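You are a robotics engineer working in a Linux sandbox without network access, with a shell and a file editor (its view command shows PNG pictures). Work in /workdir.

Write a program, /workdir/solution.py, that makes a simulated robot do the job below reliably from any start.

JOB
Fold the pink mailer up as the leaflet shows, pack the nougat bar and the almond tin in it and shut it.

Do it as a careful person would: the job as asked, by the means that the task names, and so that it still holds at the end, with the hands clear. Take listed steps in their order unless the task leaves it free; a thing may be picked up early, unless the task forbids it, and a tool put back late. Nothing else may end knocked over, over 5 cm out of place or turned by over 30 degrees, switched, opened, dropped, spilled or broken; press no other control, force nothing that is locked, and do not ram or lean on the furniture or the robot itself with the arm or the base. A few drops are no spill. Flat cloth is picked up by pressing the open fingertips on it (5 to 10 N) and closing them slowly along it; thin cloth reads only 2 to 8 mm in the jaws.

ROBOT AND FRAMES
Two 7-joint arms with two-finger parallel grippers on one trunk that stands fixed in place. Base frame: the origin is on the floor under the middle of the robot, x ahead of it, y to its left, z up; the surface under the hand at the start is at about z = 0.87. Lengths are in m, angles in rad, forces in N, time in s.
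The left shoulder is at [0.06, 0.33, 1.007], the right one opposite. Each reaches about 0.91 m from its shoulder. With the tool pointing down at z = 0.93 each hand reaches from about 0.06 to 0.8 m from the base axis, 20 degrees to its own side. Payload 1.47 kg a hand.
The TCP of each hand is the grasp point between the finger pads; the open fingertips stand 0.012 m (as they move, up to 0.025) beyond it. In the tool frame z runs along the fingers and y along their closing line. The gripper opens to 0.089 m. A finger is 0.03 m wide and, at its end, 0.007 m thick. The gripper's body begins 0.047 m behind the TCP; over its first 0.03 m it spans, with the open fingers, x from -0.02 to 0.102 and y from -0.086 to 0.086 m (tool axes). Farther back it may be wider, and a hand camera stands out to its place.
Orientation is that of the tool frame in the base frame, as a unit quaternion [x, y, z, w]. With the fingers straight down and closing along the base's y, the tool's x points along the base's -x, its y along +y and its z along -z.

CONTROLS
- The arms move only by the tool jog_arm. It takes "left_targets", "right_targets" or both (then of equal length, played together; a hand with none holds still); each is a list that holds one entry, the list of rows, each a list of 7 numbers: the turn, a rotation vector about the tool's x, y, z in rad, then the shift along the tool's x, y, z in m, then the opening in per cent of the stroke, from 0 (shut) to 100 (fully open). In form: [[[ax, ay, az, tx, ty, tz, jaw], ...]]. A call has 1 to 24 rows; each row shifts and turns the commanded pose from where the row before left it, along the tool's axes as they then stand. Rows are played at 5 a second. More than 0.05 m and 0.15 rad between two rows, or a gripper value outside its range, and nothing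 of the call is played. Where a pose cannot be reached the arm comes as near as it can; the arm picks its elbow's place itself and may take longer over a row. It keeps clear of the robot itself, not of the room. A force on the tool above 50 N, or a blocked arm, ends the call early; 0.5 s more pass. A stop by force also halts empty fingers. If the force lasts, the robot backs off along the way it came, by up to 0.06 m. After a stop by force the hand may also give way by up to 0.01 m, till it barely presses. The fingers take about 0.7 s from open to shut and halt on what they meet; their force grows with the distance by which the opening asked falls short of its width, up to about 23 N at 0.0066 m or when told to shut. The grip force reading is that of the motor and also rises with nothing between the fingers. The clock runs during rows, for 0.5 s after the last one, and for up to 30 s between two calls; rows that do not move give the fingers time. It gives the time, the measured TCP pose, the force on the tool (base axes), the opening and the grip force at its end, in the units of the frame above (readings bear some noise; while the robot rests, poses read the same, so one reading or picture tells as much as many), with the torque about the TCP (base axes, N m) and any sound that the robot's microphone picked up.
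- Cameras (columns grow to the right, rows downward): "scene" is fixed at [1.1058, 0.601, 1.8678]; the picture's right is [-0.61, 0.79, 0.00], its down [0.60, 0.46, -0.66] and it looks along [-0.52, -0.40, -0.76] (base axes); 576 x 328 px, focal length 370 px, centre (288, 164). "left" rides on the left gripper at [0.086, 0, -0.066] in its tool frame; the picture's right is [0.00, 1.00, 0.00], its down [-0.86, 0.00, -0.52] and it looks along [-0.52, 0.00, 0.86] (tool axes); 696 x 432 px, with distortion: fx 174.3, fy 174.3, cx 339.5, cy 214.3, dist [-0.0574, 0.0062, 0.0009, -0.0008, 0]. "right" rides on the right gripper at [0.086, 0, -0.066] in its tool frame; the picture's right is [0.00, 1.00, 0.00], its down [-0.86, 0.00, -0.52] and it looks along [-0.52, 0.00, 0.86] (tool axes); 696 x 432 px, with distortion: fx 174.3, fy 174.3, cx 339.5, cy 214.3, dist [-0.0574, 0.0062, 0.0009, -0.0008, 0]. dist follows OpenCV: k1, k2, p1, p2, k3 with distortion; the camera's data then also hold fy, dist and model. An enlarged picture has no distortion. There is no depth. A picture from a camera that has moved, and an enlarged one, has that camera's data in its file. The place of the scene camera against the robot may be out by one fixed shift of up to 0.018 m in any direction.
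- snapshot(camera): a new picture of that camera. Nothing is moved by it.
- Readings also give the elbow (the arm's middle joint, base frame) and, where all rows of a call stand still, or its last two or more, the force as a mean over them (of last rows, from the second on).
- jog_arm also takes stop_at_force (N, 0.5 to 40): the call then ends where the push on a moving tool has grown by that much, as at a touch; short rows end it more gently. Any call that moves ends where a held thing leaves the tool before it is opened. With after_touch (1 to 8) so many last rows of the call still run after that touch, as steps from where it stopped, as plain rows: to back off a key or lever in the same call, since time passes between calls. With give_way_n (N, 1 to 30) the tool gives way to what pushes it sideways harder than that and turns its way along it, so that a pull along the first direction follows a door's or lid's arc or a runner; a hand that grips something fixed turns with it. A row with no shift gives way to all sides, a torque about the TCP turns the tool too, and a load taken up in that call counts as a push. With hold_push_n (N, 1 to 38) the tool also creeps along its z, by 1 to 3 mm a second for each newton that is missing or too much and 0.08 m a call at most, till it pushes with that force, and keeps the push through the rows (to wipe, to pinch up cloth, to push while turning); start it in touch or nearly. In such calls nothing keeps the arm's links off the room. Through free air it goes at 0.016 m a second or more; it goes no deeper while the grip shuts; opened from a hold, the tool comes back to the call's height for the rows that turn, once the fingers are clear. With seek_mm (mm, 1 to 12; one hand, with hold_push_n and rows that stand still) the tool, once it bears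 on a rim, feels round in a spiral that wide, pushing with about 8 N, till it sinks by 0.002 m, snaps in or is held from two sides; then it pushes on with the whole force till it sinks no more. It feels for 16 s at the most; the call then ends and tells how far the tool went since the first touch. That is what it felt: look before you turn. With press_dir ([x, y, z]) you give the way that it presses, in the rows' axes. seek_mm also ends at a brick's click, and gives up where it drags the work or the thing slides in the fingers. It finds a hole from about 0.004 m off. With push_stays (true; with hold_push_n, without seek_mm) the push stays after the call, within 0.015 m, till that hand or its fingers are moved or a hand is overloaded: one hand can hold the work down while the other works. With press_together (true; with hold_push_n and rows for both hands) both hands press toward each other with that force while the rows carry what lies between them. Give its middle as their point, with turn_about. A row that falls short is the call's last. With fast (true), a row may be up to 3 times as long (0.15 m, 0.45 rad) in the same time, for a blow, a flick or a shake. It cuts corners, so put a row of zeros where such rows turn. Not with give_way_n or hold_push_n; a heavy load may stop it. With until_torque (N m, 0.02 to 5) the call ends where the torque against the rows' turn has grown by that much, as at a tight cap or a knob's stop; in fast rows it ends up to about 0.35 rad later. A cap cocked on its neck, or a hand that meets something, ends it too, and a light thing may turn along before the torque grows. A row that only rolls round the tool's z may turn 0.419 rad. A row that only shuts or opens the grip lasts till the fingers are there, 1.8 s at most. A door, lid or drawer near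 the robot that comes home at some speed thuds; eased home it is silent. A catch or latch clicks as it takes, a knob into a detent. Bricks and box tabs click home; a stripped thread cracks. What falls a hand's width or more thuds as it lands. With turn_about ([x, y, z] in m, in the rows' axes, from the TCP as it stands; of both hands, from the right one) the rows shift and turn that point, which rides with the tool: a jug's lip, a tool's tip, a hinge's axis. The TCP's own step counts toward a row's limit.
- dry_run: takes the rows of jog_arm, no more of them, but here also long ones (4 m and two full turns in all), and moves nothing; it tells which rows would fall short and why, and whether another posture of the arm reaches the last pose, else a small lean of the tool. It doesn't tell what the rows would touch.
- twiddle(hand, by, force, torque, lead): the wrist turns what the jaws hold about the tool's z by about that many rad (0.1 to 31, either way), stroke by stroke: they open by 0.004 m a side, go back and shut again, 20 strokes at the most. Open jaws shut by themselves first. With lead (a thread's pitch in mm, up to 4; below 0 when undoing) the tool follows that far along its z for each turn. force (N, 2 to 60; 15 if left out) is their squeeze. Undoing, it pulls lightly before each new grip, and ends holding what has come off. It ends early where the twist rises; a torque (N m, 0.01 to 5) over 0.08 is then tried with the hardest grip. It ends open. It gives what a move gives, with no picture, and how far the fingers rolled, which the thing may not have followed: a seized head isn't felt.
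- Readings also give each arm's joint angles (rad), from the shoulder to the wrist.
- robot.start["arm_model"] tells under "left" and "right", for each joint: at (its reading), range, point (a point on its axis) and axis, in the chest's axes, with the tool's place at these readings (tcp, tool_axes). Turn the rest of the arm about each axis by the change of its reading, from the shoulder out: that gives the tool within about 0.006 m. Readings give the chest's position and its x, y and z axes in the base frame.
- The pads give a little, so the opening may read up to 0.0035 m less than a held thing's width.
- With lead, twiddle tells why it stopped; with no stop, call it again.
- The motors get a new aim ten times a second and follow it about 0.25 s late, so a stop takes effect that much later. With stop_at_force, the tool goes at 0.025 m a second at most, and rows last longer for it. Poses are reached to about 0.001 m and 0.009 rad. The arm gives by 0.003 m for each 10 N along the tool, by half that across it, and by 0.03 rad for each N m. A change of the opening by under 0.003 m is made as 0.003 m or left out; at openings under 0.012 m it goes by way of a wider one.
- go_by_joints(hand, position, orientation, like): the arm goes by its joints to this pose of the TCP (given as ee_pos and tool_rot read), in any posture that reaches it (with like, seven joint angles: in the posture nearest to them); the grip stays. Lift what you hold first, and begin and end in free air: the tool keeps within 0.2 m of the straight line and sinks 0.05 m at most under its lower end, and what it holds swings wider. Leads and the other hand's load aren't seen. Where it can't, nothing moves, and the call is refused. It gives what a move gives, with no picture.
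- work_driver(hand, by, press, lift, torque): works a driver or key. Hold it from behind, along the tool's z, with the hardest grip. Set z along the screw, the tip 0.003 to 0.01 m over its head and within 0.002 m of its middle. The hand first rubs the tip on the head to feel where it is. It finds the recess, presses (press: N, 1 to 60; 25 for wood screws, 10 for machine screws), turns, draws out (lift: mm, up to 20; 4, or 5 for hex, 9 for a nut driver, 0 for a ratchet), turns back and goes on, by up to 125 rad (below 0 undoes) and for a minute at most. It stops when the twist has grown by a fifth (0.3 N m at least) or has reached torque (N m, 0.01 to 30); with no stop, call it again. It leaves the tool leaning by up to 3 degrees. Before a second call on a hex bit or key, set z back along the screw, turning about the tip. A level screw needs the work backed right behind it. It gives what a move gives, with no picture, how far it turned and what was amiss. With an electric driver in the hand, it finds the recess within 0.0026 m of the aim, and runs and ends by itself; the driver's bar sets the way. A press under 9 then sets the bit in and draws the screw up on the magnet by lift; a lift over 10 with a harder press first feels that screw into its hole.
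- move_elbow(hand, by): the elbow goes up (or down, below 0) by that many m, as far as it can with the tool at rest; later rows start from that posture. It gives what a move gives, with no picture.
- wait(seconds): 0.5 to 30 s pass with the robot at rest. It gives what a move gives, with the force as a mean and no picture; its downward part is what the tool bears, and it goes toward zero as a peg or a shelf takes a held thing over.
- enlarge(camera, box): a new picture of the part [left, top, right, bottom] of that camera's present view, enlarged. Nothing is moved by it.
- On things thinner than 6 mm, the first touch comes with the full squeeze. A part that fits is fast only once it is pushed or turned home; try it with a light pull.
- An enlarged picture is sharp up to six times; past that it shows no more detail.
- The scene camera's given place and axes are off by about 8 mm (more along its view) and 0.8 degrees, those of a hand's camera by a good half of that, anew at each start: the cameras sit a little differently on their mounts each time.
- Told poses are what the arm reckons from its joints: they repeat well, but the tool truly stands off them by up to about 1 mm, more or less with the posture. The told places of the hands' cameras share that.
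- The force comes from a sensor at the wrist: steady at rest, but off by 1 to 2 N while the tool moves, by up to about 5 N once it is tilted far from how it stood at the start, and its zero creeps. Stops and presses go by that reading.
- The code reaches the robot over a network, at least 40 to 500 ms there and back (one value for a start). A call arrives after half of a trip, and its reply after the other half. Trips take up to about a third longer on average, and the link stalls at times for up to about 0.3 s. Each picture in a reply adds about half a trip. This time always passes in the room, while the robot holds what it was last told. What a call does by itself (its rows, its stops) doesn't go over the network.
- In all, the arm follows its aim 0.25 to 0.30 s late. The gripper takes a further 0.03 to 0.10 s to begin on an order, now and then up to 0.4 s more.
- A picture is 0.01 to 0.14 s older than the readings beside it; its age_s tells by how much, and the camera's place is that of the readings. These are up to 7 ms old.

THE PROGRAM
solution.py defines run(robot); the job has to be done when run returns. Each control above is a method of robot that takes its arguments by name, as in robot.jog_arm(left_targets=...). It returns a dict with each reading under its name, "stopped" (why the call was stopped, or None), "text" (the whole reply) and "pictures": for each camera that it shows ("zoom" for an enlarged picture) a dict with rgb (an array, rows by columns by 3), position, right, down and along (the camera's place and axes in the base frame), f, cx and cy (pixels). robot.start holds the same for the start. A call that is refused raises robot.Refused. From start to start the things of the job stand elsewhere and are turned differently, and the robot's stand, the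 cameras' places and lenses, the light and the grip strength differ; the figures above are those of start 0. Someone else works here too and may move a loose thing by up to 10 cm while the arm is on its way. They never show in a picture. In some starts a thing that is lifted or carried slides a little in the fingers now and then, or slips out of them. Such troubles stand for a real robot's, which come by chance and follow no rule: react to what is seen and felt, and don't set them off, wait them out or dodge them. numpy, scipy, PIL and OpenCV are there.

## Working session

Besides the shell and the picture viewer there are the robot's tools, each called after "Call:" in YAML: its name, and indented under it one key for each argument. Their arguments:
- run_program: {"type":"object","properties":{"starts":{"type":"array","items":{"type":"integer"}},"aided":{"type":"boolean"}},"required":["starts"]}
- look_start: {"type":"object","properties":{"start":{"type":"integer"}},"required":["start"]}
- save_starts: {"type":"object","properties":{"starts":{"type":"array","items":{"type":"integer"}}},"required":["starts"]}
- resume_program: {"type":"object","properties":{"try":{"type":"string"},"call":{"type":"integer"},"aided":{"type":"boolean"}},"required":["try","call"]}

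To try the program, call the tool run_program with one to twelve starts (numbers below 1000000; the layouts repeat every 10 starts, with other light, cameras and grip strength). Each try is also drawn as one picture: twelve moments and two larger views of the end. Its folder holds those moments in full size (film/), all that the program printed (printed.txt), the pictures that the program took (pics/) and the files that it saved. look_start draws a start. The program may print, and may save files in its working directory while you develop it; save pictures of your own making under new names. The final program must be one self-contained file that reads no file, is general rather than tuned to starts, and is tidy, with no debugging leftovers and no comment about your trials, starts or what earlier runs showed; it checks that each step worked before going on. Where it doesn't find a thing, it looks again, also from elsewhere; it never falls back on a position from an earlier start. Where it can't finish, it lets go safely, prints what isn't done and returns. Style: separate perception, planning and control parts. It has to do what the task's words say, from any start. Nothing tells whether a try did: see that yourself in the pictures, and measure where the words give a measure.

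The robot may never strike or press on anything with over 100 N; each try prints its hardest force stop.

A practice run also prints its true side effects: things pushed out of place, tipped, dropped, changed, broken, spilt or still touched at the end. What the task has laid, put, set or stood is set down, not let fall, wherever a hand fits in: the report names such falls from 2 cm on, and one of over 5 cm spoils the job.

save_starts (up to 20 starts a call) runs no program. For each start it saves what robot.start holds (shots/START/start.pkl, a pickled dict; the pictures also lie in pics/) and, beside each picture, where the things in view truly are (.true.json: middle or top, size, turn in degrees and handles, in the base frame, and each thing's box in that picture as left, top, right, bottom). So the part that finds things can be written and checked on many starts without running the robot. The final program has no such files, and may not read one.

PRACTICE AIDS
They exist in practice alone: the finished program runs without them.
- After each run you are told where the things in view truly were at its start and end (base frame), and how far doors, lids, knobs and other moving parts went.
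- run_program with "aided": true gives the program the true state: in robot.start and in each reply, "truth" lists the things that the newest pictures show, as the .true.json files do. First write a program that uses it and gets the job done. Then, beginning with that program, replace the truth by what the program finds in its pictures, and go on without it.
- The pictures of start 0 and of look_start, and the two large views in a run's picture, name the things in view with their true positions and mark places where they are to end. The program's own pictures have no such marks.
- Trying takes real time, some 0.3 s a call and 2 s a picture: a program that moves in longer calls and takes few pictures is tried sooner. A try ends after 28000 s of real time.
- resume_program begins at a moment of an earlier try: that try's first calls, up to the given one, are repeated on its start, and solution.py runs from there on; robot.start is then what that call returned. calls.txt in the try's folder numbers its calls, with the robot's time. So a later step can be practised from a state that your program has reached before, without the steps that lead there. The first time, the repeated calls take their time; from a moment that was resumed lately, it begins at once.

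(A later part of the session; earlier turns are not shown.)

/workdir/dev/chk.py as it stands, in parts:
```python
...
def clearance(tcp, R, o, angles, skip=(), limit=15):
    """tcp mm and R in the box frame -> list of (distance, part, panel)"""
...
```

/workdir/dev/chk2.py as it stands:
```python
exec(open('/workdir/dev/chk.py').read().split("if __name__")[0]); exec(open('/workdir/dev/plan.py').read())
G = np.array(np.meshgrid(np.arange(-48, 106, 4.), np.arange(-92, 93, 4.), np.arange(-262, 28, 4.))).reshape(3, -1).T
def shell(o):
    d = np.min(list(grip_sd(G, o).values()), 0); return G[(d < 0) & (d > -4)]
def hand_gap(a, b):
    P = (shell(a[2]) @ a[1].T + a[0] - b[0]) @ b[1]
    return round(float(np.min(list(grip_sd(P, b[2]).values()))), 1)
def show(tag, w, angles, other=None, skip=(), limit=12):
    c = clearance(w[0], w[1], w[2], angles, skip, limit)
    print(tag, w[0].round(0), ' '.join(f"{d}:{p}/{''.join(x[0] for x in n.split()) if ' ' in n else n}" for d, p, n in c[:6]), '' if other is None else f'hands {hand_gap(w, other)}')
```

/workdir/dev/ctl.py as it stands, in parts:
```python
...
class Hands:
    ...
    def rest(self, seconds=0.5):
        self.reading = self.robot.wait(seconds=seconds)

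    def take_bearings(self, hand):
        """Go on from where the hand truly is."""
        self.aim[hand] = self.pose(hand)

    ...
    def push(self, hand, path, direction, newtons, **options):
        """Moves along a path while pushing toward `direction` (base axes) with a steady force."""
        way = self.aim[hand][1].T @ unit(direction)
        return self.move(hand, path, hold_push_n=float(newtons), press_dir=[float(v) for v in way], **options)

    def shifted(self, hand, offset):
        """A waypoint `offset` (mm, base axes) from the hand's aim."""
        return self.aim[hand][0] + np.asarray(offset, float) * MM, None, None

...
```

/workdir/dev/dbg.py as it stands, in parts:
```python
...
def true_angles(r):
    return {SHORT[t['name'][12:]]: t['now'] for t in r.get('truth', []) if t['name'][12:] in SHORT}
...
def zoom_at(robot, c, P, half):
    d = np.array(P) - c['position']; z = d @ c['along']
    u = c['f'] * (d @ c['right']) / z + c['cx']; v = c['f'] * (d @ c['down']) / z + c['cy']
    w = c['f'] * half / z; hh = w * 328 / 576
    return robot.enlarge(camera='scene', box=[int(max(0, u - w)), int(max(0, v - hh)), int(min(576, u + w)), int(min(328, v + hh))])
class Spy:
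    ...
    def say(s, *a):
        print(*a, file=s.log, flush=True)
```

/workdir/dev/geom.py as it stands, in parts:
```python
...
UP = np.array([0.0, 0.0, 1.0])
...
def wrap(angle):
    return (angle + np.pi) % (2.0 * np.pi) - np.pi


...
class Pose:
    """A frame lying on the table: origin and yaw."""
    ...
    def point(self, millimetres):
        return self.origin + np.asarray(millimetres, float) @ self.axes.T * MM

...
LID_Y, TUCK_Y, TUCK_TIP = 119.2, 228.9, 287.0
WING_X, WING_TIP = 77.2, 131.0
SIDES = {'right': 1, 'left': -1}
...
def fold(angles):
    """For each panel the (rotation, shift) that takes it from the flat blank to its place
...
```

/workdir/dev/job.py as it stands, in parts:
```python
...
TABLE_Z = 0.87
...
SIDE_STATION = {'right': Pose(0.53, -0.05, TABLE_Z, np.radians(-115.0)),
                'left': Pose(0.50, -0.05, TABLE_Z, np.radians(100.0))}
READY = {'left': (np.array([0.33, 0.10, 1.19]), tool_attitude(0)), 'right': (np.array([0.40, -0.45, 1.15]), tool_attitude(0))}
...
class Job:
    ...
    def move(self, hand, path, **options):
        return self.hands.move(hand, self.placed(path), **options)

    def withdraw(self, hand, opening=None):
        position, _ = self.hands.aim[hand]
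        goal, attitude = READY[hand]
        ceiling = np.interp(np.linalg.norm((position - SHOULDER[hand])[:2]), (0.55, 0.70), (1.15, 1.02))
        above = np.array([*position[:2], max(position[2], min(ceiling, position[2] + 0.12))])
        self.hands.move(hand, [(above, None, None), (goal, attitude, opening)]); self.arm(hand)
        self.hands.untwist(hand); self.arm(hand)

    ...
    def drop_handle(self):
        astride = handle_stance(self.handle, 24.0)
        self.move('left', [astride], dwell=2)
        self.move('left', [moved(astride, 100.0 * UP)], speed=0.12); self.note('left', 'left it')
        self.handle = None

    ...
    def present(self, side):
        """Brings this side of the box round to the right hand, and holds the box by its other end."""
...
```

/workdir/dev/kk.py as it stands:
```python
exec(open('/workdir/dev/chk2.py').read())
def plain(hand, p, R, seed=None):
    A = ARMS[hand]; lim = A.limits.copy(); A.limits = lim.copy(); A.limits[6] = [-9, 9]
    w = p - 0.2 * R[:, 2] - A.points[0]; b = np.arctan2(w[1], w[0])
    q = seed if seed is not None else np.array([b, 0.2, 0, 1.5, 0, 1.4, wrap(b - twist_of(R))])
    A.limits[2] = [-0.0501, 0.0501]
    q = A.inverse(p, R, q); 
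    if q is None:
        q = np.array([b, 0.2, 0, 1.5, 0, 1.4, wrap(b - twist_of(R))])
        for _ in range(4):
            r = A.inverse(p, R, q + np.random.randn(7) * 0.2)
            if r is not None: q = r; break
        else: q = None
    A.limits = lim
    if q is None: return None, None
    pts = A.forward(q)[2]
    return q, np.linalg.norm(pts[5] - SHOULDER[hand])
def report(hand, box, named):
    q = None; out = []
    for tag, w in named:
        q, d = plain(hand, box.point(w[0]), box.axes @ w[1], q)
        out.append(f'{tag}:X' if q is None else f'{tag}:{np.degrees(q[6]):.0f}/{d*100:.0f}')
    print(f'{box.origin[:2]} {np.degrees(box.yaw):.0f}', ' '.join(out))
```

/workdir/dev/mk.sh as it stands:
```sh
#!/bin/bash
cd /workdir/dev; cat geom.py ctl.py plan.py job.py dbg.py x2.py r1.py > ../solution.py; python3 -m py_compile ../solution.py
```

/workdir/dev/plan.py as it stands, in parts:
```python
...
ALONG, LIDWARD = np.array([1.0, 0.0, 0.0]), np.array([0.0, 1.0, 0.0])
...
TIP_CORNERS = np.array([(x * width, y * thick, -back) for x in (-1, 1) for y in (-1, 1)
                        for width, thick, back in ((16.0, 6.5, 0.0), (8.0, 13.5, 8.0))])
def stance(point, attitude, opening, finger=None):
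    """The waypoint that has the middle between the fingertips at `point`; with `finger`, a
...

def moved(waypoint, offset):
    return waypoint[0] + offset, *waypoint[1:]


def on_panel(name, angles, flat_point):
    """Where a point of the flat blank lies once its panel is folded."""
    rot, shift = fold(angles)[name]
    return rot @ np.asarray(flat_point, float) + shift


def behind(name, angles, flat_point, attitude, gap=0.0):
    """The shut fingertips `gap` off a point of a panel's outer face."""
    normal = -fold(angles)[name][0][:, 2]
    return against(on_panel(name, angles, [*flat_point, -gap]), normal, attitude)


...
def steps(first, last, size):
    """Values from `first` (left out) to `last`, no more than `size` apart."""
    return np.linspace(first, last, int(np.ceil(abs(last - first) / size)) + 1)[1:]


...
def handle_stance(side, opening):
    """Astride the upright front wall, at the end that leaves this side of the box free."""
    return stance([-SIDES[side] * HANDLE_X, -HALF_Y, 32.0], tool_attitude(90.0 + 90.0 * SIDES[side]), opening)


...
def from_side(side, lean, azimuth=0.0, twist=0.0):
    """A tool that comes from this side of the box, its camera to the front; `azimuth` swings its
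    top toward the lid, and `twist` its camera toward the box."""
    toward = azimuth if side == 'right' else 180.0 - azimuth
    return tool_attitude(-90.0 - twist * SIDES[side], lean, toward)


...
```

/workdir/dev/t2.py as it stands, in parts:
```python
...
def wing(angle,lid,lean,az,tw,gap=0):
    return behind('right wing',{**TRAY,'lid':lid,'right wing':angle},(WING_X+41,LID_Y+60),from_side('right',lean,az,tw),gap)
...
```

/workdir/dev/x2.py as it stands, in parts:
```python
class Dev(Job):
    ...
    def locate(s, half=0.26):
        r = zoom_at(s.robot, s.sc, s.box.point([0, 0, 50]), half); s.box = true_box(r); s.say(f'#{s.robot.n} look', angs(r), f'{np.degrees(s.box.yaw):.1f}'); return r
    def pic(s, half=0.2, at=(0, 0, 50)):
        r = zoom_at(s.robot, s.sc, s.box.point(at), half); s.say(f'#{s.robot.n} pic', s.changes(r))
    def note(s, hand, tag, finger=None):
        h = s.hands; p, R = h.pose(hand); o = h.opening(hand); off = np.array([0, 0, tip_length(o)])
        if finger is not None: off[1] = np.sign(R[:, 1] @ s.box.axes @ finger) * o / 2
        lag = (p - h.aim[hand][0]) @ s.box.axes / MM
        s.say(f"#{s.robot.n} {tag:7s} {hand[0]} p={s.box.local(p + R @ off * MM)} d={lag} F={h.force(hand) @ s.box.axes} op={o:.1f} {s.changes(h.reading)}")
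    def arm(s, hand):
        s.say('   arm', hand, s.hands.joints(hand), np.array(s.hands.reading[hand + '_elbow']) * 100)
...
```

```bash
cd /workdir/dev; cat >> plan.py <<'E'


# --- the lid's wings

TRAY = {'front': 90.0, 'back': 89.0,
        **{f'{side} {part}': 90.0 for side in SIDES for part in ('outer', 'top', 'inner', 'front ear', 'back ear')}}
LID_GIVE = 9.0


def wing_stance(side, lid, angle, gap=0.0):
    """The shut fingertips behind a wing. The lid, at rest at the angle `lid`, gives way to the push."""
    name = side + ' wing'
    part = np.interp(angle, (30.0, 120.0), (0.0, 1.0))
    attitude = from_side(side, *np.average([(52.0, 20.0, 40.0), (22.0, -20.0, 10.0)], 0, [1.0 - part, part]))
    angles = {**TRAY, 'lid': lid + (0.0 if gap else LID_GIVE * np.cos(np.radians(angle))), name: angle}
    return behind(name, angles, (SIDES[side] * (WING_X + 41.0), LID_Y + 62.0), attitude, gap)
E
cat >> job.py <<'E'

    def fold_wing(self, side):
        lid = self.lid_angle()
        start = wing_stance(side, lid, 0.0, 25.0)
        outside = moved(start, 50.0 * SIDES[side] * ALONG)
        self.move('right', [moved(outside, 60.0 * SIDES[side] * ALONG + 40.0 * UP), outside], dwell=1)
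        self.hands.take_bearings('right')
        self.move('right', [start], speed=0.1)
        for a, b in ((-10, 20), (20, 60), (60, 100), (100, 135), (135, 156)):
            self.move('right', [wing_stance(side, lid, angle) for angle in steps(a, b, 10.0)], speed=0.06, dwell=1); self.note('right', f'w{b}')
        self.hands.rest(6.0); self.note('right', 'held'); self.pic(0.15, (0, 60, 100))
        self.move('right', [wing_stance(side, lid, angle) for angle in steps(156.0, 70.0, 10.0)], speed=0.08); self.note('right', 'off')
        self.hands.move('right', [self.hands.shifted('right', self.box.axes @ [60.0 * SIDES[side], -20.0, 20.0])])
E
python3 - <<'E'
s=open('x2.py').read()
s=s.replace("    def arm(s, hand):","""    def lid_angle(s):
        r = zoom_at(s.robot, s.sc, s.box.point([0, 60, 100]), 0.2); a = true_angles(r); s.say('lid', a.get('lid'), a.get('back'), a.get('tuck')); return a['lid'] + a.get('back', 89) - 89
    def arm(s, hand):""")
open('x2.py','w').write(s)
s=open('job.py').read()
s=s.replace("'left': Pose(0.50, -0.05, TABLE_Z, np.radians(100.0))}","'left': Pose(0.48, -0.07, TABLE_Z, np.radians(100.0))}")
open('job.py','w').write(s)
E
cat > r1.py <<'E'
START_NO = 5
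def run(robot):
    e = Dev(robot); h = e.hands; h.jaw.update(left=0, right=0); e.box = SIDE_STATION['right']; e.handle = 'right'
    try:
        e.locate(); e.fold_wing('right'); e.arm('right'); e.withdraw('right'); e.present('left')
        e.fold_wing('left'); e.withdraw('right'); e.drop_handle(); e.withdraw('left'); e.pic(0.2, (0,50,80))
    except Trouble as t: e.say('TROUBLE', t); e.arm('left'); e.arm('right'); e.pic(0.4)
E
./mk.sh; tail -3 ../runs/030_start5/calls.txt | cut -c1-150
```

```text
180 436.7 s jog_arm
181 442.1 s jog_arm
182 442.2 s enlarge
```

Call:
resume_program:
  try: "030_start5"
  call: 182
  aided: true

```text
start 5: the program crashed; ended at 442 s after 2 calls; force stops 0; side effects: gift mailer front is still touched; picture: runs/031_start5/film.png
truly, at the start (base frame, m): pink mailer middle [0.554, 0.05, 0.871], turned 154.0 degrees; nougat bar middle [0.573, -0.273, 0.879], turned -9.0 degrees; pink mailer inside top [0.552, 0.047, 0.873], turned 154.0 degrees; almond tin middle [0.632, 0.357, 0.88], turned 90.0 degrees; mailer leaflet middle [0.422, 0.569, 1.003], turned 81.0 degrees; pink mailer right lid wing middle [0.387, -0.063, 0.871], turned to 0.0 degrees (shut 90.0, open 0.0); pink mailer lid middle [0.478, -0.107, 0.871], turned to 0.0 degrees (shut 90.0, open 0.0); pink mailer tuck flap middle [0.442, -0.181, 0.871], turned to 0.0 degrees (shut 90.0, open 0.0); pink mailer right back ear middle [0.417, 0.02, 0.871], turned to 0.0 degrees (shut 90.0, open 0.0); pink mailer back wall middle [0.515, -0.029, 0.871], turned to -0.0 degrees (shut 90.0, open 0.0); pink mailer left lid wing middle [0.568, -0.151, 0.871], turned to 0.0 degrees (shut 90.0, open 0.0); pink mailer right outer wall middle [0.446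, 0.103, 0.871], turned to 0.0 degrees (shut 90.0, open 0.0); pink mailer right wall top middle [0.415, 0.118, 0.871], turned to -0.0 degrees (shut 90.0, open 0.0); pink mailer right inner wall middle [0.384, 0.133, 0.871], turned to -0.0 degrees (shut 90.0, open 0.0); pink mailer left back ear middle [0.615, -0.076, 0.871], turned to 0.0 degrees (shut 90.0, open 0.0); pink mailer right front ear middle [0.493, 0.176, 0.871], turned to 0.0 degrees (shut 90.0, open 0.0)
truly, at the end (base frame, m): pink mailer middle [0.532, -0.05, 0.872], turned -115.0 degrees; nougat bar middle [0.64, -0.539, 0.879], turned -20.0 degrees; pink mailer inside top [0.536, -0.052, 0.874], turned -115.0 degrees; almond tin middle [0.632, 0.357, 0.88], turned 90.0 degrees; pink mailer left front ear middle [0.539, 0.041, 0.902], turned to 89.5 degrees (shut 90.0, open 0.0); pink mailer front wall middle [0.481, -0.026, 0.903], turned to 89.8 degrees (shut 90.0, open 0.0); pink mailer left wall top middle [0.568, 0.028, 0.934], turned to 92.9 degrees (shut 90.0, open 0.0); pink mailer left inner wall middle [0.567, 0.024, 0.903], turned to 86.4 degrees (shut 90.0, open 0.0); pink mailer left outer wall middle [0.569, 0.03, 0.903], turned to 89.6 degrees (shut 90.0, open 0.0); pink mailer left back ear middle [0.597, 0.014, 0.902], turned to 89.5 degrees (shut 90.0, open 0.0); pink mailer back wall middle [0.584, -0.074, 0.904], turned to 89.3 degrees (shut 90.0, open 0.0); pink mailer right front ear middle [0.468, -0.114, 0.903], turned to 89.5 degrees (shut 90.0, open 0.0); pink mailer right inner wall middle [0.498, -0.124, 0.904], turned to 86.4 degrees (shut 90.0, open 0.0); pink mailer right wall top middle [0.497, -0.127, 0.935], turned to 93.0 degrees (shut 90.0, open 0.0); pink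 mailer right outer wall middle [0.495, -0.13, 0.904], turned to 89.6 degrees (shut 90.0, open 0.0); pink mailer left lid wing middle [0.654, 0.005, 0.981], turned to 1.3 degrees (shut 90.0, open 0.0)
truly, parts that move: pink mailer right lid wing turns from 90 (shut) to 0 (open) degrees: 0 at the start, 0 to 0.3 on the way, 0.3 at the end; pink mailer lid turns from 90 (shut) to 0 (open) degrees: 0 at the start, -34.6 to 0 on the way, -32.9 at the end; pink mailer tuck flap turns from 90 (shut) to 0 (open) degrees: 0 at the start, 0 to 16.7 on the way, 16.7 at the end; pink mailer right back ear turns from 90 (shut) to 0 (open) degrees: 0 at the start, -35.9 to 151.3 on the way, 89.5 at the end; pink mailer back wall turns from 90 (shut) to 0 (open) degrees: -0 at the start, -0 to 96.7 on the way, 89.3 at the end; pink mailer left lid wing turns from 90 (shut) to 0 (open) degrees: 0 at the start, 0 to 3.5 on the way, 1.3 at the end; pink mailer right outer wall turns from 90 (shut) to 0 (open) degrees: 0 at the start, -3.4 to 90.5 on the way, 89.6 at the end; pink mailer right wall top turns from 90 (shut) to 0 (open) degrees: -0 at the start, -0 to 98.5 on the way, 93 at the end
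Traceback (most recent call last):
  File "solution.py", line 876, in run
    e.locate(); e.fold_wing('right'); e.arm('right'); e.withdraw('right'); e.present('left')
                ~~~~~~~~~~~^^^^^^^^^
  File "solution.py", line 781, in fold_wing
    lid = self.lid_angle()
  File "solution.py", line 855, in lid_angle
    r = zoom_at(s.robot, s.sc, s.box.point([0, 60, 100]), 0.2); a = true_angles(r); s.say('lid', a.get('lid'), a.get('back'), a.get('tuck')); return a['lid'] + a.get('back', 89) - 89
                                                                                                                                                     ~^^^^^^^
KeyError: 'lid'
```

```bash
cd /workdir; d=$(ls -d runs/*|tail -1); echo $d; cat $d/log.txt | cut -c1-200 | sed 's/box=.*//' | head -80; ls $d/pics
```

```text
runs/031_start5
#1 look back=89 front=90 LBE=90 LFE=90 LI=86 LO=90 LT=93 LW=1 RFE=90 RI=86 RO=90 RT=93 
lid None 89.3 None
226_zoom.json
226_zoom.png
227_zoom.json
227_zoom.png
228_zoom.json
228_zoom.png
```

```bash
cd /workdir/dev; python3 - <<'E'
s=open('x2.py').read()
s=s.replace("s.box.point([0, 60, 100]), 0.2); a = true_angles(r)","s.box.point([0, 110, 150]), 0.11); a = true_angles(r)")
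open('x2.py','w').write(s)
s=open('job.py').read()
s=s.replace("self.pic(0.15, (0, 60, 100))","self.pic(0.14, (0, 90, 140))")
open('job.py','w').write(s)
E
./mk.sh
```

```text
(no output)
```

Call:
resume_program:
  try: "030_start5"
  call: 182
  aided: true

```text
start 5: the program ran to its end; ended at 528 s after 40 calls; force stops 0; side effects: none; picture: runs/032_start5/film.png
truly, at the start (base frame, m): pink mailer middle [0.554, 0.05, 0.871], turned 154.0 degrees; nougat bar middle [0.573, -0.273, 0.879], turned -9.0 degrees; pink mailer inside top [0.552, 0.047, 0.873], turned 154.0 degrees; almond tin middle [0.632, 0.357, 0.88], turned 90.0 degrees; mailer leaflet middle [0.422, 0.569, 1.003], turned 81.0 degrees; pink mailer right lid wing middle [0.387, -0.063, 0.871], turned to 0.0 degrees (shut 90.0, open 0.0); pink mailer lid middle [0.478, -0.107, 0.871], turned to 0.0 degrees (shut 90.0, open 0.0); pink mailer tuck flap middle [0.442, -0.181, 0.871], turned to 0.0 degrees (shut 90.0, open 0.0); pink mailer right back ear middle [0.417, 0.02, 0.871], turned to 0.0 degrees (shut 90.0, open 0.0); pink mailer back wall middle [0.515, -0.029, 0.871], turned to -0.0 degrees (shut 90.0, open 0.0); pink mailer left lid wing middle [0.568, -0.151, 0.871], turned to 0.0 degrees (shut 90.0, open 0.0); pink mailer right outer wall middle [0.446, 0.103, 0.871], turned to 0.0 degrees (shut 90.0, open 0.0); pink mailer right wall top middle [0.415, 0.118, 0.871], turned to -0.0 degrees (shut 90.0, open 0.0); pink mailer right inner wall middle [0.384, 0.133, 0.871], turned to -0.0 degrees (shut 90.0, open 0.0); pink mailer left back ear middle [0.615, -0.076, 0.871], turned to 0.0 degrees (shut 90.0, open 0.0); pink mailer right front ear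 middle [0.493, 0.176, 0.871], turned to 0.0 degrees (shut 90.0, open 0.0)
truly, at the end (base frame, m): pink mailer middle [0.479, -0.068, 0.871], turned 99.0 degrees; nougat bar middle [0.64, -0.539, 0.879], turned -20.0 degrees; pink mailer inside top [0.475, -0.069, 0.873], turned 99.0 degrees; almond tin middle [0.632, 0.357, 0.88], turned 90.0 degrees; pink mailer right lid wing middle [0.414, 0.023, 0.99], turned to 0.8 degrees (shut 90.0, open 0.0); pink mailer tuck flap middle [0.444, -0.073, 1.069], turned to 19.0 degrees (shut 90.0, open 0.0); pink mailer lid middle [0.429, -0.076, 0.989], turned to 4.3 degrees (shut 90.0, open 0.0); pink mailer right wall top middle [0.466, 0.016, 0.934], turned to 92.9 degrees (shut 90.0, open 0.0); pink mailer right back ear middle [0.435, 0.011, 0.901], turned to 89.5 degrees (shut 90.0, open 0.0); pink mailer right outer wall middle [0.466, 0.019, 0.903], turned to 89.6 degrees (shut 90.0, open 0.0); pink mailer right inner wall middle [0.467, 0.012, 0.903], turned to 86.4 degrees (shut 90.0, open 0.0); pink mailer left lid wing middle [0.463, -0.158, 0.988], turned to 66.7 degrees (shut 90.0, open 0.0); pink mailer right front ear middle [0.497, 0.021, 0.902], turned to 89.5 degrees (shut 90.0, open 0.0); pink mailer back wall middle [0.424, -0.077, 0.903], turned to 90.6 degrees (shut 90.0, open 0.0); pink mailer left wall top middle [0.492, -0.152, 0.934], turned to 92.9 degrees (shut 90.0, open 0.0); pink mailer front wall middle [0.535, -0.06, 0.903], turned to 90.2 degrees (shut 90.0, open 0.0)
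truly, parts that move: pink mailer right lid wing turns from 90 (shut) to 0 (open) degrees: 0 at the start, 0 to 9.3 on the way, 0.8 at the end; pink mailer lid turns from 90 (shut) to 0 (open) degrees: 0 at the start, -32.9 to 20.8 on the way, 4.3 at the end; pink mailer tuck flap turns from 90 (shut) to 0 (open) degrees: 0 at the start, 0 to 19 on the way, 19 at the end; pink mailer right back ear turns from 90 (shut) to 0 (open) degrees: 0 at the start, 0 to 89.5 on the way, 89.5 at the end; pink mailer back wall turns from 90 (shut) to 0 (open) degrees: -0 at the start, -0 to 91.2 on the way, 90.6 at the end; pink mailer left lid wing turns from 90 (shut) to 0 (open) degrees: 0 at the start, 0 to 114.5 on the way, 66.7 at the end; pink mailer right outer wall turns from 90 (shut) to 0 (open) degrees: 0 at the start, 0 to 89.6 on the way, 89.6 at the end; pink mailer right wall top turns from 90 (shut) to 0 (open) degrees: -0 at the start, -0 to 93 on the way, 92.9 at the end
```

```bash
cd /workdir; d=$(ls -d runs/*|tail -1); echo $d; cat $d/log.txt | cut -c1-200 | sed 's/box=.*//' | head -80; ls $d/pics
```

```text
runs/032_start5
#1 look back=89 front=90 LFE=90 LI=86 LO=90 LT=93 LW=1 lid=-33 RFE=90 RI=86 RO=90 RT=93 
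lid -32.9 89.3 None
#5 w20     r p=[121.6  86.7 119.8] d=[-0.2  0.   0.8] F=[-0.2  0.6 -0.2] op=0.0 back=91 front=91 LFE=90 LI=86 LO=90 LT=93 lid=-22 RBE=90 RFE=90 RO=90 RT=93 RW=6 
#6 w60     r p=[112.1  64.1 132.4] d=[-0.  -0.1  0.9] F=[ 1.4  0.9 -0.2] op=0.0 LW=1 lid=-3 RW=9 
#7 w100    r p=[ 78.1  59.4 140.1] d=[-0.7  0.2  1.2] F=[0.5 0.3 0.3] op=0.0 lid=6 RW=2 tuck=17 
#8 w135    r p=[ 56.   69.7 136.2] d=[0.  0.4 1.1] F=[ 1.5 -0.1  1. ] op=0.0 front=90 lid=4 
#9 w156    r p=[ 43.9  78.9 129.9] d=[-0.6  0.4  1.4] F=[ 1.7 -0.   1.6] op=0.0 tuck=18 
#10 held    r p=[ 44.   78.7 129.7] d=[-0.6  0.2  1.2] F=[1.3 0.1 1.4] op=0.0 
#11 pic 
#12 off     r p=[105.8  61.1 135.9] d=[0.  0.5 1.5] F=[-0.   0.3  0.3] op=0.0 front=91 lid=5 RW=3 
   arm right [ 0.4 -0.4 -0.4  2.3  0.6  0.9 -2.5] [  1.6 -37.5 129.8]
   arm right [-0.1 -0.4 -0.2  1.9 -0.1  1.6 -0.3] [  0.3 -33.1 129.9]
   arm right [-0.1 -0.4 -0.2  1.9 -0.1  1.6 -0.3] [  0.3 -33.1 129.9]
#16 carried l p=[-52.5 -57.1  35.2] d=[-0.3 -0.5  3.4] F=[ 1.9 -0.5  5.2] op=2.8 front=90 lid=-7 RI=86 
#18 left it l p=[-51.8 -55.8 131.5] d=[ 0.2  0.7 -0.5] F=[ 0.8  0.1 -0.8] op=24.0 
#20 look back=91 front=90 LFE=90 LT=93 lid=-7 RBE=90 RFE=90 RI=86 RO=90 RT=93 RW=1 tuck=18 
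#23 handle  l p=[ 51.4 -56.2  32.5] d=[-0.6  0.4  0.7] F=[0.9 0.8 1.1] op=2.8 RW=1 
lid -6.9 90.6 None
#27 w20     r p=[-121.2   55.7  126.9] d=[-0.1 -0.2  0.8] F=[-0.1  1.3  0.8] op=0.0 front=91 LW=6 lid=5 
#28 w60     r p=[-112.1   31.8  127.5] d=[-1.3  0.3  0.7] F=[-2.3  2.3  0.4] op=0.0 LW=19 lid=18 
#29 w100    r p=[-83.3  23.7 132. ] d=[-3.6 -0.6  0.8] F=[-6.1  1.1  0.4] op=0.0 LW=91 lid=16 tuck=15 
#30 w135    r p=[-68.4  30.2 138.3] d=[-10.   -2.6   5.2] F=[-15.    1.6   7.6] op=0.0 front=90 LW=103 lid=21 tuck=13 
#31 w156    r p=[-55.   39.6 137. ] d=[-8.5 -2.6  5. ] F=[-14.4   2.1   7.3] op=0.0 front=89 LW=114 tuck=15 
#32 held    r p=[-54.1  40.  136.8] d=[-7.6 -2.2  4.8] F=[-13.    1.3   5.8] op=0.0 lid=20 tuck=17 
#33 pic 
#34 off     r p=[-105.4   27.9  128.4] d=[-0.4  0.4  0.5] F=[-0.1  0.2  0.4] op=0.0 front=90 LW=67 
   arm right [ 0.  -0.4 -0.3  1.9 -0.1  1.6 -0.2] [  0.1 -34.5 129.8]
   arm right [ 0.  -0.4 -0.3  1.9 -0.1  1.6 -0.2] [  0.1 -34.5 129.8]
#38 left it l p=[ 51.9 -56.4 131.7] d=[-0.1  0.1 -0.3] F=[ 0.6  0.5 -0.7] op=24.0 lid=4 tuck=19 
   arm left [ 0.3 -0.4  0.3  1.7  0.1  1.7  0.6] [  0.3  33.1 129.9]
   arm left [ 0.3 -0.4  0.3  1.7  0.1  1.7  0.6] [  0.3  33.1 129.9]
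#40 pic 
227_zoom.json
227_zoom.png
228_zoom.json
228_zoom.png
229_zoom.json
229_zoom.png
238_zoom.json
238_zoom.png
248_zoom.json
248_zoom.png
253_zoom.json
253_zoom.png
262_zoom.json
262_zoom.png
270_zoom.json
270_zoom.png
```

```bash
cd /workdir/dev
cat > t2.py <<'E'
exec(open('/workdir/dev/kk.py').read())
TRAY['tuck']=17
def touching(point, normal, attitude):
    corners = TIP_CORNERS @ attitude.T
    depth = corners @ normal
    middle = np.average(corners, 0, np.exp((depth.min() - depth) / 1.5))
    return stance(point - middle + (middle @ normal - depth.min()) * normal, attitude, 0.0)
H=handle_stance('right',2.7)
box=Pose(.53,-.05,.87,np.radians(-115))
def wing(angle,lid,lean,az,tw,gap=0):
    A={**TRAY,'lid':lid,'right wing':angle}
    return touching(on_panel('right wing',A,[WING_X+28,LID_Y+23,-gap]),-fold(A)['right wing'][0][:,2],from_side('right',lean,az,tw))
PP['hiwing']=None
import itertools
low=PP['right wing']; PP['right wing']=low[(low[:,1]>LID_Y+42)]
for angle,lid,gap in ((0,-33,0),(0,-20,0),(40,-20,0),(80,-28,0),(120,-38,0),(158,-46,0)):
    res=[]
    for lean,az,tw in itertools.product((15,25,35,45,55,65),(-70,-40,-15,10,30,50),(-20,0,20,40,60)):
        w=wing(angle,lid,lean,az,tw,gap)
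        q,d=plain('right',box.point(w[0]),box.axes@w[1])
        if q is None or abs(wrap(q[6]))>np.radians(168) or wrap(q[6])>0 or d<0.27 or d>0.6: continue
        m=20
        A={**TRAY,'lid':lid,'right wing':angle}
        c=clearance(*w,A,[],20)
        if c and c[0][0]<m: m,who=c[0][0],c[0][1:]
        res.append((m,lean,az,tw,round(np.degrees(wrap(q[6]))),round(d*100),who if m<20 else '',w))
    res.sort(key=lambda r:-r[0]); print(angle,gap)
    for r in res[:7]: print('    ',r[:-1],hand_gap(r[-1],H))
E
timeout 570 python3 t2.py
```

```text
0 0
     (9.0, 65, 50, 20, -152, 56, ('pad', 'right wing')) 153.5
     (8.8, 65, 50, 40, -133, 56, ('pad', 'right wing')) 154.7
     (8.7, 65, 50, 60, -113, 55, ('link', 'right wing')) 154.8
     (8.3, 65, -70, 0, -19, 31, ('pad', 'right wing')) 107.5
     (5.3, 65, -70, -20, -39, 31, ('pad', 'right wing')) 108.9
     (5.2, 55, 50, 20, -150, 55, ('pad', 'right wing')) 153.4
     (5.1, 55, 50, 40, -131, 55, ('pad', 'right wing')) 154.8
0 0
     (12.8, 65, 50, 20, -152, 56, ('pad', 'right wing')) 150.2
     (12.7, 65, 50, 40, -133, 55, ('pad', 'right wing')) 151.8
     (12.6, 65, 50, 60, -113, 55, ('pad', 'right wing')) 151.6
     (9.6, 55, 50, 20, -150, 55, ('pad', 'right wing')) 150.1
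     (9.4, 55, 50, 40, -131, 54, ('pad', 'right wing')) 151.9
     (9.4, 55, 50, 60, -111, 54, ('fing', 'right wing')) 151.5
     (8.5, 65, 30, 60, -132, 47, ('pad', 'right wing')) 151.6
40 0
     (15.7, 65, 30, 60, -132, 46, ('pad', 'right wing')) 141.9
     (15.1, 65, 50, 60, -114, 53, ('pad', 'right outer')) 141.0
     (13.8, 55, 30, 60, -126, 46, ('pad', 'right wing')) 142.2
     (13.8, 65, 50, 40, -134, 53, ('pad', 'right outer')) 140.9
     (13.2, 65, 30, 40, -152, 46, ('pad', 'right wing')) 141.0
     (13.1, 55, 30, 20, -166, 46, ('pad', 'right wing')) 142.8
     (13.1, 65, 10, 60, -150, 38, ('pad', 'right wing')) 142.8
80 0
     (14.7, 55, -15, 60, -159, 33, ('fing', 'right wing')) 115.0
     (14.2, 45, -15, 60, -135, 33, ('fing', 'right wing')) 100.9
     (13.9, 45, 10, 60, -127, 39, ('pad', 'right wing')) 113.6
     (12.6, 45, -40, 60, -112, 29, ('pad', 'right wing')) 70.4
     (12.5, 45, 30, 60, -117, 45, ('pad', 'right wing')) 115.9
     (12.3, 45, 10, 40, -147, 39, ('fing', 'right wing')) 123.1
     (12.2, 55, 10, 60, -139, 38, ('pad', 'right outer')) 125.9
120 0
     (17.0, 35, -15, 0, -167, 36, ('pad', 'right wing')) 83.4
     (16.1, 25, -40, -20, -155, 37, ('pad', 'right wing')) 66.7
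     (16.1, 35, -40, 0, -137, 33, ('pad', 'right inner')) 70.0
     (15.9, 25, -40, 0, -134, 37, ('pad', 'right wing')) 64.0
     (15.8, 25, -70, -20, -134, 39, ('pad', 'right wing')) 54.2
     (15.2, 25, -15, 0, -151, 39, ('pad', 'right wing')) 73.8
     (14.5, 25, -70, 0, -114, 39, ('pad', 'right wing')) 51.6
158 0
     (10.7, 35, -15, 40, -126, 38, ('pad', 'lid')) 42.2
     (10.7, 65, 10, 40, -166, 40, ('pad', 'lid')) 91.0
     (10.6, 35, 30, 20, -144, 48, ('pad', 'lid')) 82.0
     (10.6, 55, -15, 60, -156, 36, ('pad', 'lid')) 69.1
     (10.6, 55, 10, 40, -155, 40, ('pad', 'lid')) 88.2
     (10.5, 15, -40, 20, -112, 44, ('pad', 'lid')) 29.9
     (10.5, 15, -15, 20, -120, 45, ('pad', 'lid')) 36.0
```

```bash
cd /workdir/dev; python3 - <<'E'
s=open('plan.py').read()
a=s.index("LID_GIVE =")
s=s[:a]+'''LID_GIVE = 13.0
WING_TOOL = {30.0: (58.0, 38.0, 40.0), 80.0: (48.0, 15.0, 40.0), 125.0: (33.0, -10.0, 5.0)}


def wing_stance(side, lid, angle, gap=0.0):
    """A corner of the shut fingertips behind a wing, low down where it has little lever on the lid.
    The lid, at rest at the angle `lid`, still gives way to the push."""
    name = side + ' wing'
    attitude = from_side(side, *[np.interp(angle, list(WING_TOOL), column) for column in zip(*WING_TOOL.values())])
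    angles = {**TRAY, 'lid': lid + (0.0 if gap else LID_GIVE * np.cos(np.radians(angle))), name: angle}
    point = on_panel(name, angles, [SIDES[side] * (WING_X + 27.0), LID_Y + 23.0, -gap])
    return touching(point, -fold(angles)[name][0][:, 2], attitude)
'''
s=s.replace("def moved(waypoint, offset):",'''def touching(point, normal, attitude):
    """The shut fingertips just touching a surface, their foremost corner at `point`."""
    corners = TIP_CORNERS @ attitude.T
    depth = corners @ normal
    foremost = np.average(corners, 0, np.exp((depth.min() - depth) / 1.5))
    return stance(point - foremost + (foremost @ normal - depth.min()) * normal, attitude, 0.0)


def moved(waypoint, offset):''')
open('plan.py','w').write(s)
s=open('job.py').read()
s=s.replace("wing_stance(side, lid, 0.0, 25.0)","wing_stance(side, lid, 0.0, 15.0)")
s=s.replace("""        outside = moved(start, 50.0 * SIDES[side] * ALONG)
        self.move('right', [moved(outside, 60.0 * SIDES[side] * ALONG + 40.0 * UP), outside], dwell=1)""","""        outside = moved(start, 50.0 * SIDES[side] * ALONG)
        self.move('right', [moved(outside, 40.0 * SIDES[side] * ALONG - 50.0 * LIDWARD + 50.0 * UP), outside], dwell=1)""")
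s=s.replace("((-10, 20), (20, 60), (60, 100), (100, 135), (135, 156))","((-10, 20), (20, 45), (45, 70), (70, 100), (100, 130), (130, 156))")
open('job.py','w').write(s)
E
./mk.sh
```

```text
(no output)
```

Call:
resume_program:
  try: "030_start5"
  call: 182
  aided: true

```text
start 5: the program crashed; ended at 497 s after 26 calls; force stops 0; side effects: gift mailer front is still touched; picture: runs/033_start5/film.png
truly, at the start (base frame, m): pink mailer middle [0.554, 0.05, 0.871], turned 154.0 degrees; nougat bar middle [0.573, -0.273, 0.879], turned -9.0 degrees; pink mailer inside top [0.552, 0.047, 0.873], turned 154.0 degrees; almond tin middle [0.632, 0.357, 0.88], turned 90.0 degrees; mailer leaflet middle [0.422, 0.569, 1.003], turned 81.0 degrees; pink mailer right lid wing middle [0.387, -0.063, 0.871], turned to 0.0 degrees (shut 90.0, open 0.0); pink mailer lid middle [0.478, -0.107, 0.871], turned to 0.0 degrees (shut 90.0, open 0.0); pink mailer tuck flap middle [0.442, -0.181, 0.871], turned to 0.0 degrees (shut 90.0, open 0.0); pink mailer right back ear middle [0.417, 0.02, 0.871], turned to 0.0 degrees (shut 90.0, open 0.0); pink mailer back wall middle [0.515, -0.029, 0.871], turned to -0.0 degrees (shut 90.0, open 0.0); pink mailer left lid wing middle [0.568, -0.151, 0.871], turned to 0.0 degrees (shut 90.0, open 0.0); pink mailer right outer wall middle [0.446, 0.103, 0.871], turned to 0.0 degrees (shut 90.0, open 0.0); pink mailer right wall top middle [0.415, 0.118, 0.871], turned to -0.0 degrees (shut 90.0, open 0.0); pink mailer right inner wall middle [0.384, 0.133, 0.871], turned to -0.0 degrees (shut 90.0, open 0.0); pink mailer left back ear middle [0.615, -0.076, 0.871], turned to 0.0 degrees (shut 90.0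, open 0.0); pink mailer right front ear middle [0.493, 0.176, 0.871], turned to 0.0 degrees (shut 90.0, open 0.0)
truly, at the end (base frame, m): pink mailer middle [0.48, -0.069, 0.871], turned 99.0 degrees; nougat bar middle [0.64, -0.539, 0.879], turned -20.0 degrees; pink mailer inside top [0.476, -0.069, 0.873], turned 99.0 degrees; almond tin middle [0.632, 0.357, 0.88], turned 90.0 degrees; pink mailer right front ear middle [0.497, 0.02, 0.902], turned to 89.5 degrees (shut 90.0, open 0.0); pink mailer front wall middle [0.536, -0.06, 0.903], turned to 90.1 degrees (shut 90.0, open 0.0); pink mailer right wall top middle [0.466, 0.015, 0.934], turned to 92.9 degrees (shut 90.0, open 0.0); pink mailer right inner wall middle [0.467, 0.011, 0.903], turned to 86.4 degrees (shut 90.0, open 0.0); pink mailer right outer wall middle [0.466, 0.019, 0.903], turned to 89.6 degrees (shut 90.0, open 0.0); pink mailer right back ear middle [0.435, 0.01, 0.902], turned to 89.5 degrees (shut 90.0, open 0.0); pink mailer back wall middle [0.424, -0.078, 0.903], turned to 89.3 degrees (shut 90.0, open 0.0); pink mailer right lid wing middle [0.398, -0.003, 0.993], turned to 87.2 degrees (shut 90.0, open 0.0); pink mailer left inner wall middle [0.493, -0.149, 0.903], turned to 86.5 degrees (shut 90.0, open 0.0); pink mailer left wall top middle [0.494, -0.153, 0.934], turned to 92.9 degrees (shut 90.0, open 0.0); pink mailer left outer wall middle [0.494, -0.156, 0.903], turned to 89.6 degrees (shut 90.0, open 0.0); pink mailer lid middle [0.392, -0.083, 0.979], turned to -35.1 degrees (shut 90.0, open 0.0)
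truly, parts that move: pink mailer right lid wing turns from 90 (shut) to 0 (open) degrees: 0 at the start, 0 to 148.9 on the way, 87.2 at the end; pink mailer lid turns from 90 (shut) to 0 (open) degrees: 0 at the start, -35.6 to 0 on the way, -35.1 at the end; pink mailer tuck flap turns from 90 (shut) to 0 (open) degrees: 0 at the start, 0 to 0 on the way, 0 at the end; pink mailer right back ear turns from 90 (shut) to 0 (open) degrees: 0 at the start, 0 to 89.5 on the way, 89.5 at the end; pink mailer back wall turns from 90 (shut) to 0 (open) degrees: -0 at the start, -0 to 91.2 on the way, 89.3 at the end; pink mailer left lid wing turns from 90 (shut) to 0 (open) degrees: 0 at the start, 0 to 1.3 on the way, 1.3 at the end; pink mailer right outer wall turns from 90 (shut) to 0 (open) degrees: 0 at the start, 0 to 89.6 on the way, 89.6 at the end; pink mailer right wall top turns from 90 (shut) to 0 (open) degrees: -0 at the start, -0 to 93 on the way, 92.9 at the end
Traceback (most recent call last):
  File "solution.py", line 887, in run
    e.fold_wing('left'); e.withdraw('right'); e.drop_handle(); e.withdraw('left'); e.pic(0.2, (0,50,80))
    ~~~~~~~~~~~^^^^^^^^
  File "solution.py", line 791, in fold_wing
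    lid = self.lid_angle()
  File "solution.py", line 865, in lid_angle
    r = zoom_at(s.robot, s.sc, s.box.point([0, 110, 150]), 0.11); a = true_angles(r); s.say('lid', a.get('lid'), a.get('back'), a.get('tuck')); return a['lid'] + a.get('back', 89) - 89
                                                                                                                                                       ~^^^^^^^
KeyError: 'lid'
```

```bash
cd /workdir; d=$(ls -d runs/*|tail -1); echo $d; cat $d/log.txt | cut -c1-200 | sed 's/box=.*//' | head -80; ls $d/pics | grep png | tr '\n' ' '
```

```text
runs/033_start5
#1 look back=89 front=90 LFE=90 LI=86 LO=90 LT=93 LW=1 lid=-33 RFE=90 RI=86 RO=90 RT=93 
lid -32.9 89.3 None
#6 w20     r p=[104.2  70.9  76.1] d=[0.6 0.3 0.1] F=[1.1 1.5 0.1] op=0.0 back=91 front=91 LFE=90 LI=86 LO=90 LT=93 lid=-29 RBE=90 RI=86 RO=90 RT=93 RW=7 
#7 w45     r p=[104.9  59.9  80.3] d=[1.4 1.5 0.8] F=[1.4 3.4 0.2] op=0.0 lid=-17 RW=17 
#8 w70     r p=[99.3 55.3 83.6] d=[2.1 1.8 0.4] F=[2.9 2.6 0.4] op=0.0 lid=-15 RFE=90 RW=37 
#9 w100    r p=[85.1 58.  88.4] d=[ 2.5  1.5 -0.2] F=[5.1 1.3 0.7] op=0.0 lid=-14 RW=67 
#10 w130    r p=[67.9 42.1 91.8] d=[3.1 1.3 0.5] F=[6.5 0.6 0.8] op=0.0 lid=-17 RW=109 
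#11 w156    r p=[52.9 48.6 88.4] d=[ 0.7 -0.7  0.7] F=[ 2.8 -1.5  1.3] op=0.0 back=90 front=90 lid=-35 RW=148 
#12 held    r p=[52.9 49.8 88.5] d=[0.7 0.4 0.7] F=[ 2.6 -1.5  1. ] op=0.0 back=89 lid=-36 RW=149 
#13 pic 
#14 off     r p=[97.2 54.  84.4] d=[0.1 0.5 1.1] F=[-0.1 -0.2  0.2] op=0.0 lid=-35 RW=87 
   arm right [ 0.4 -0.1 -0.5  2.2  0.9  1.2 -2.6] [  8.6 -34.7 130.3]
   arm right [-0.  -0.4 -0.2  1.9 -0.1  1.6 -0.3] [  0.2 -34.  129.9]
   arm right [-0.  -0.4 -0.2  1.9 -0.1  1.6 -0.3] [  0.2 -34.  129.9]
#18 carried l p=[-52.6 -56.7  35.1] d=[-0.3 -0.2  3.3] F=[ 2.4 -0.7  5.4] op=2.8 LW=1 
#20 left it l p=[-51.6 -55.9 131. ] d=[ 0.4  0.5 -1. ] F=[ 0.4  0.1 -0.9] op=24.0 
#22 look back=89 front=90 LFE=90 LI=86 LT=93 lid=-35 RBE=90 RFE=90 RI=86 RO=90 RT=93 RW=87 
#25 handle  l p=[ 51.8 -56.   32.6] d=[-0.2  0.5  0.8] F=[0.4 0.3 1.8] op=2.8 
lid None 89.3 None
227_zoom.png 228_zoom.png 229_zoom.png 241_zoom.png 251_zoom.png 255_zoom.png 
```

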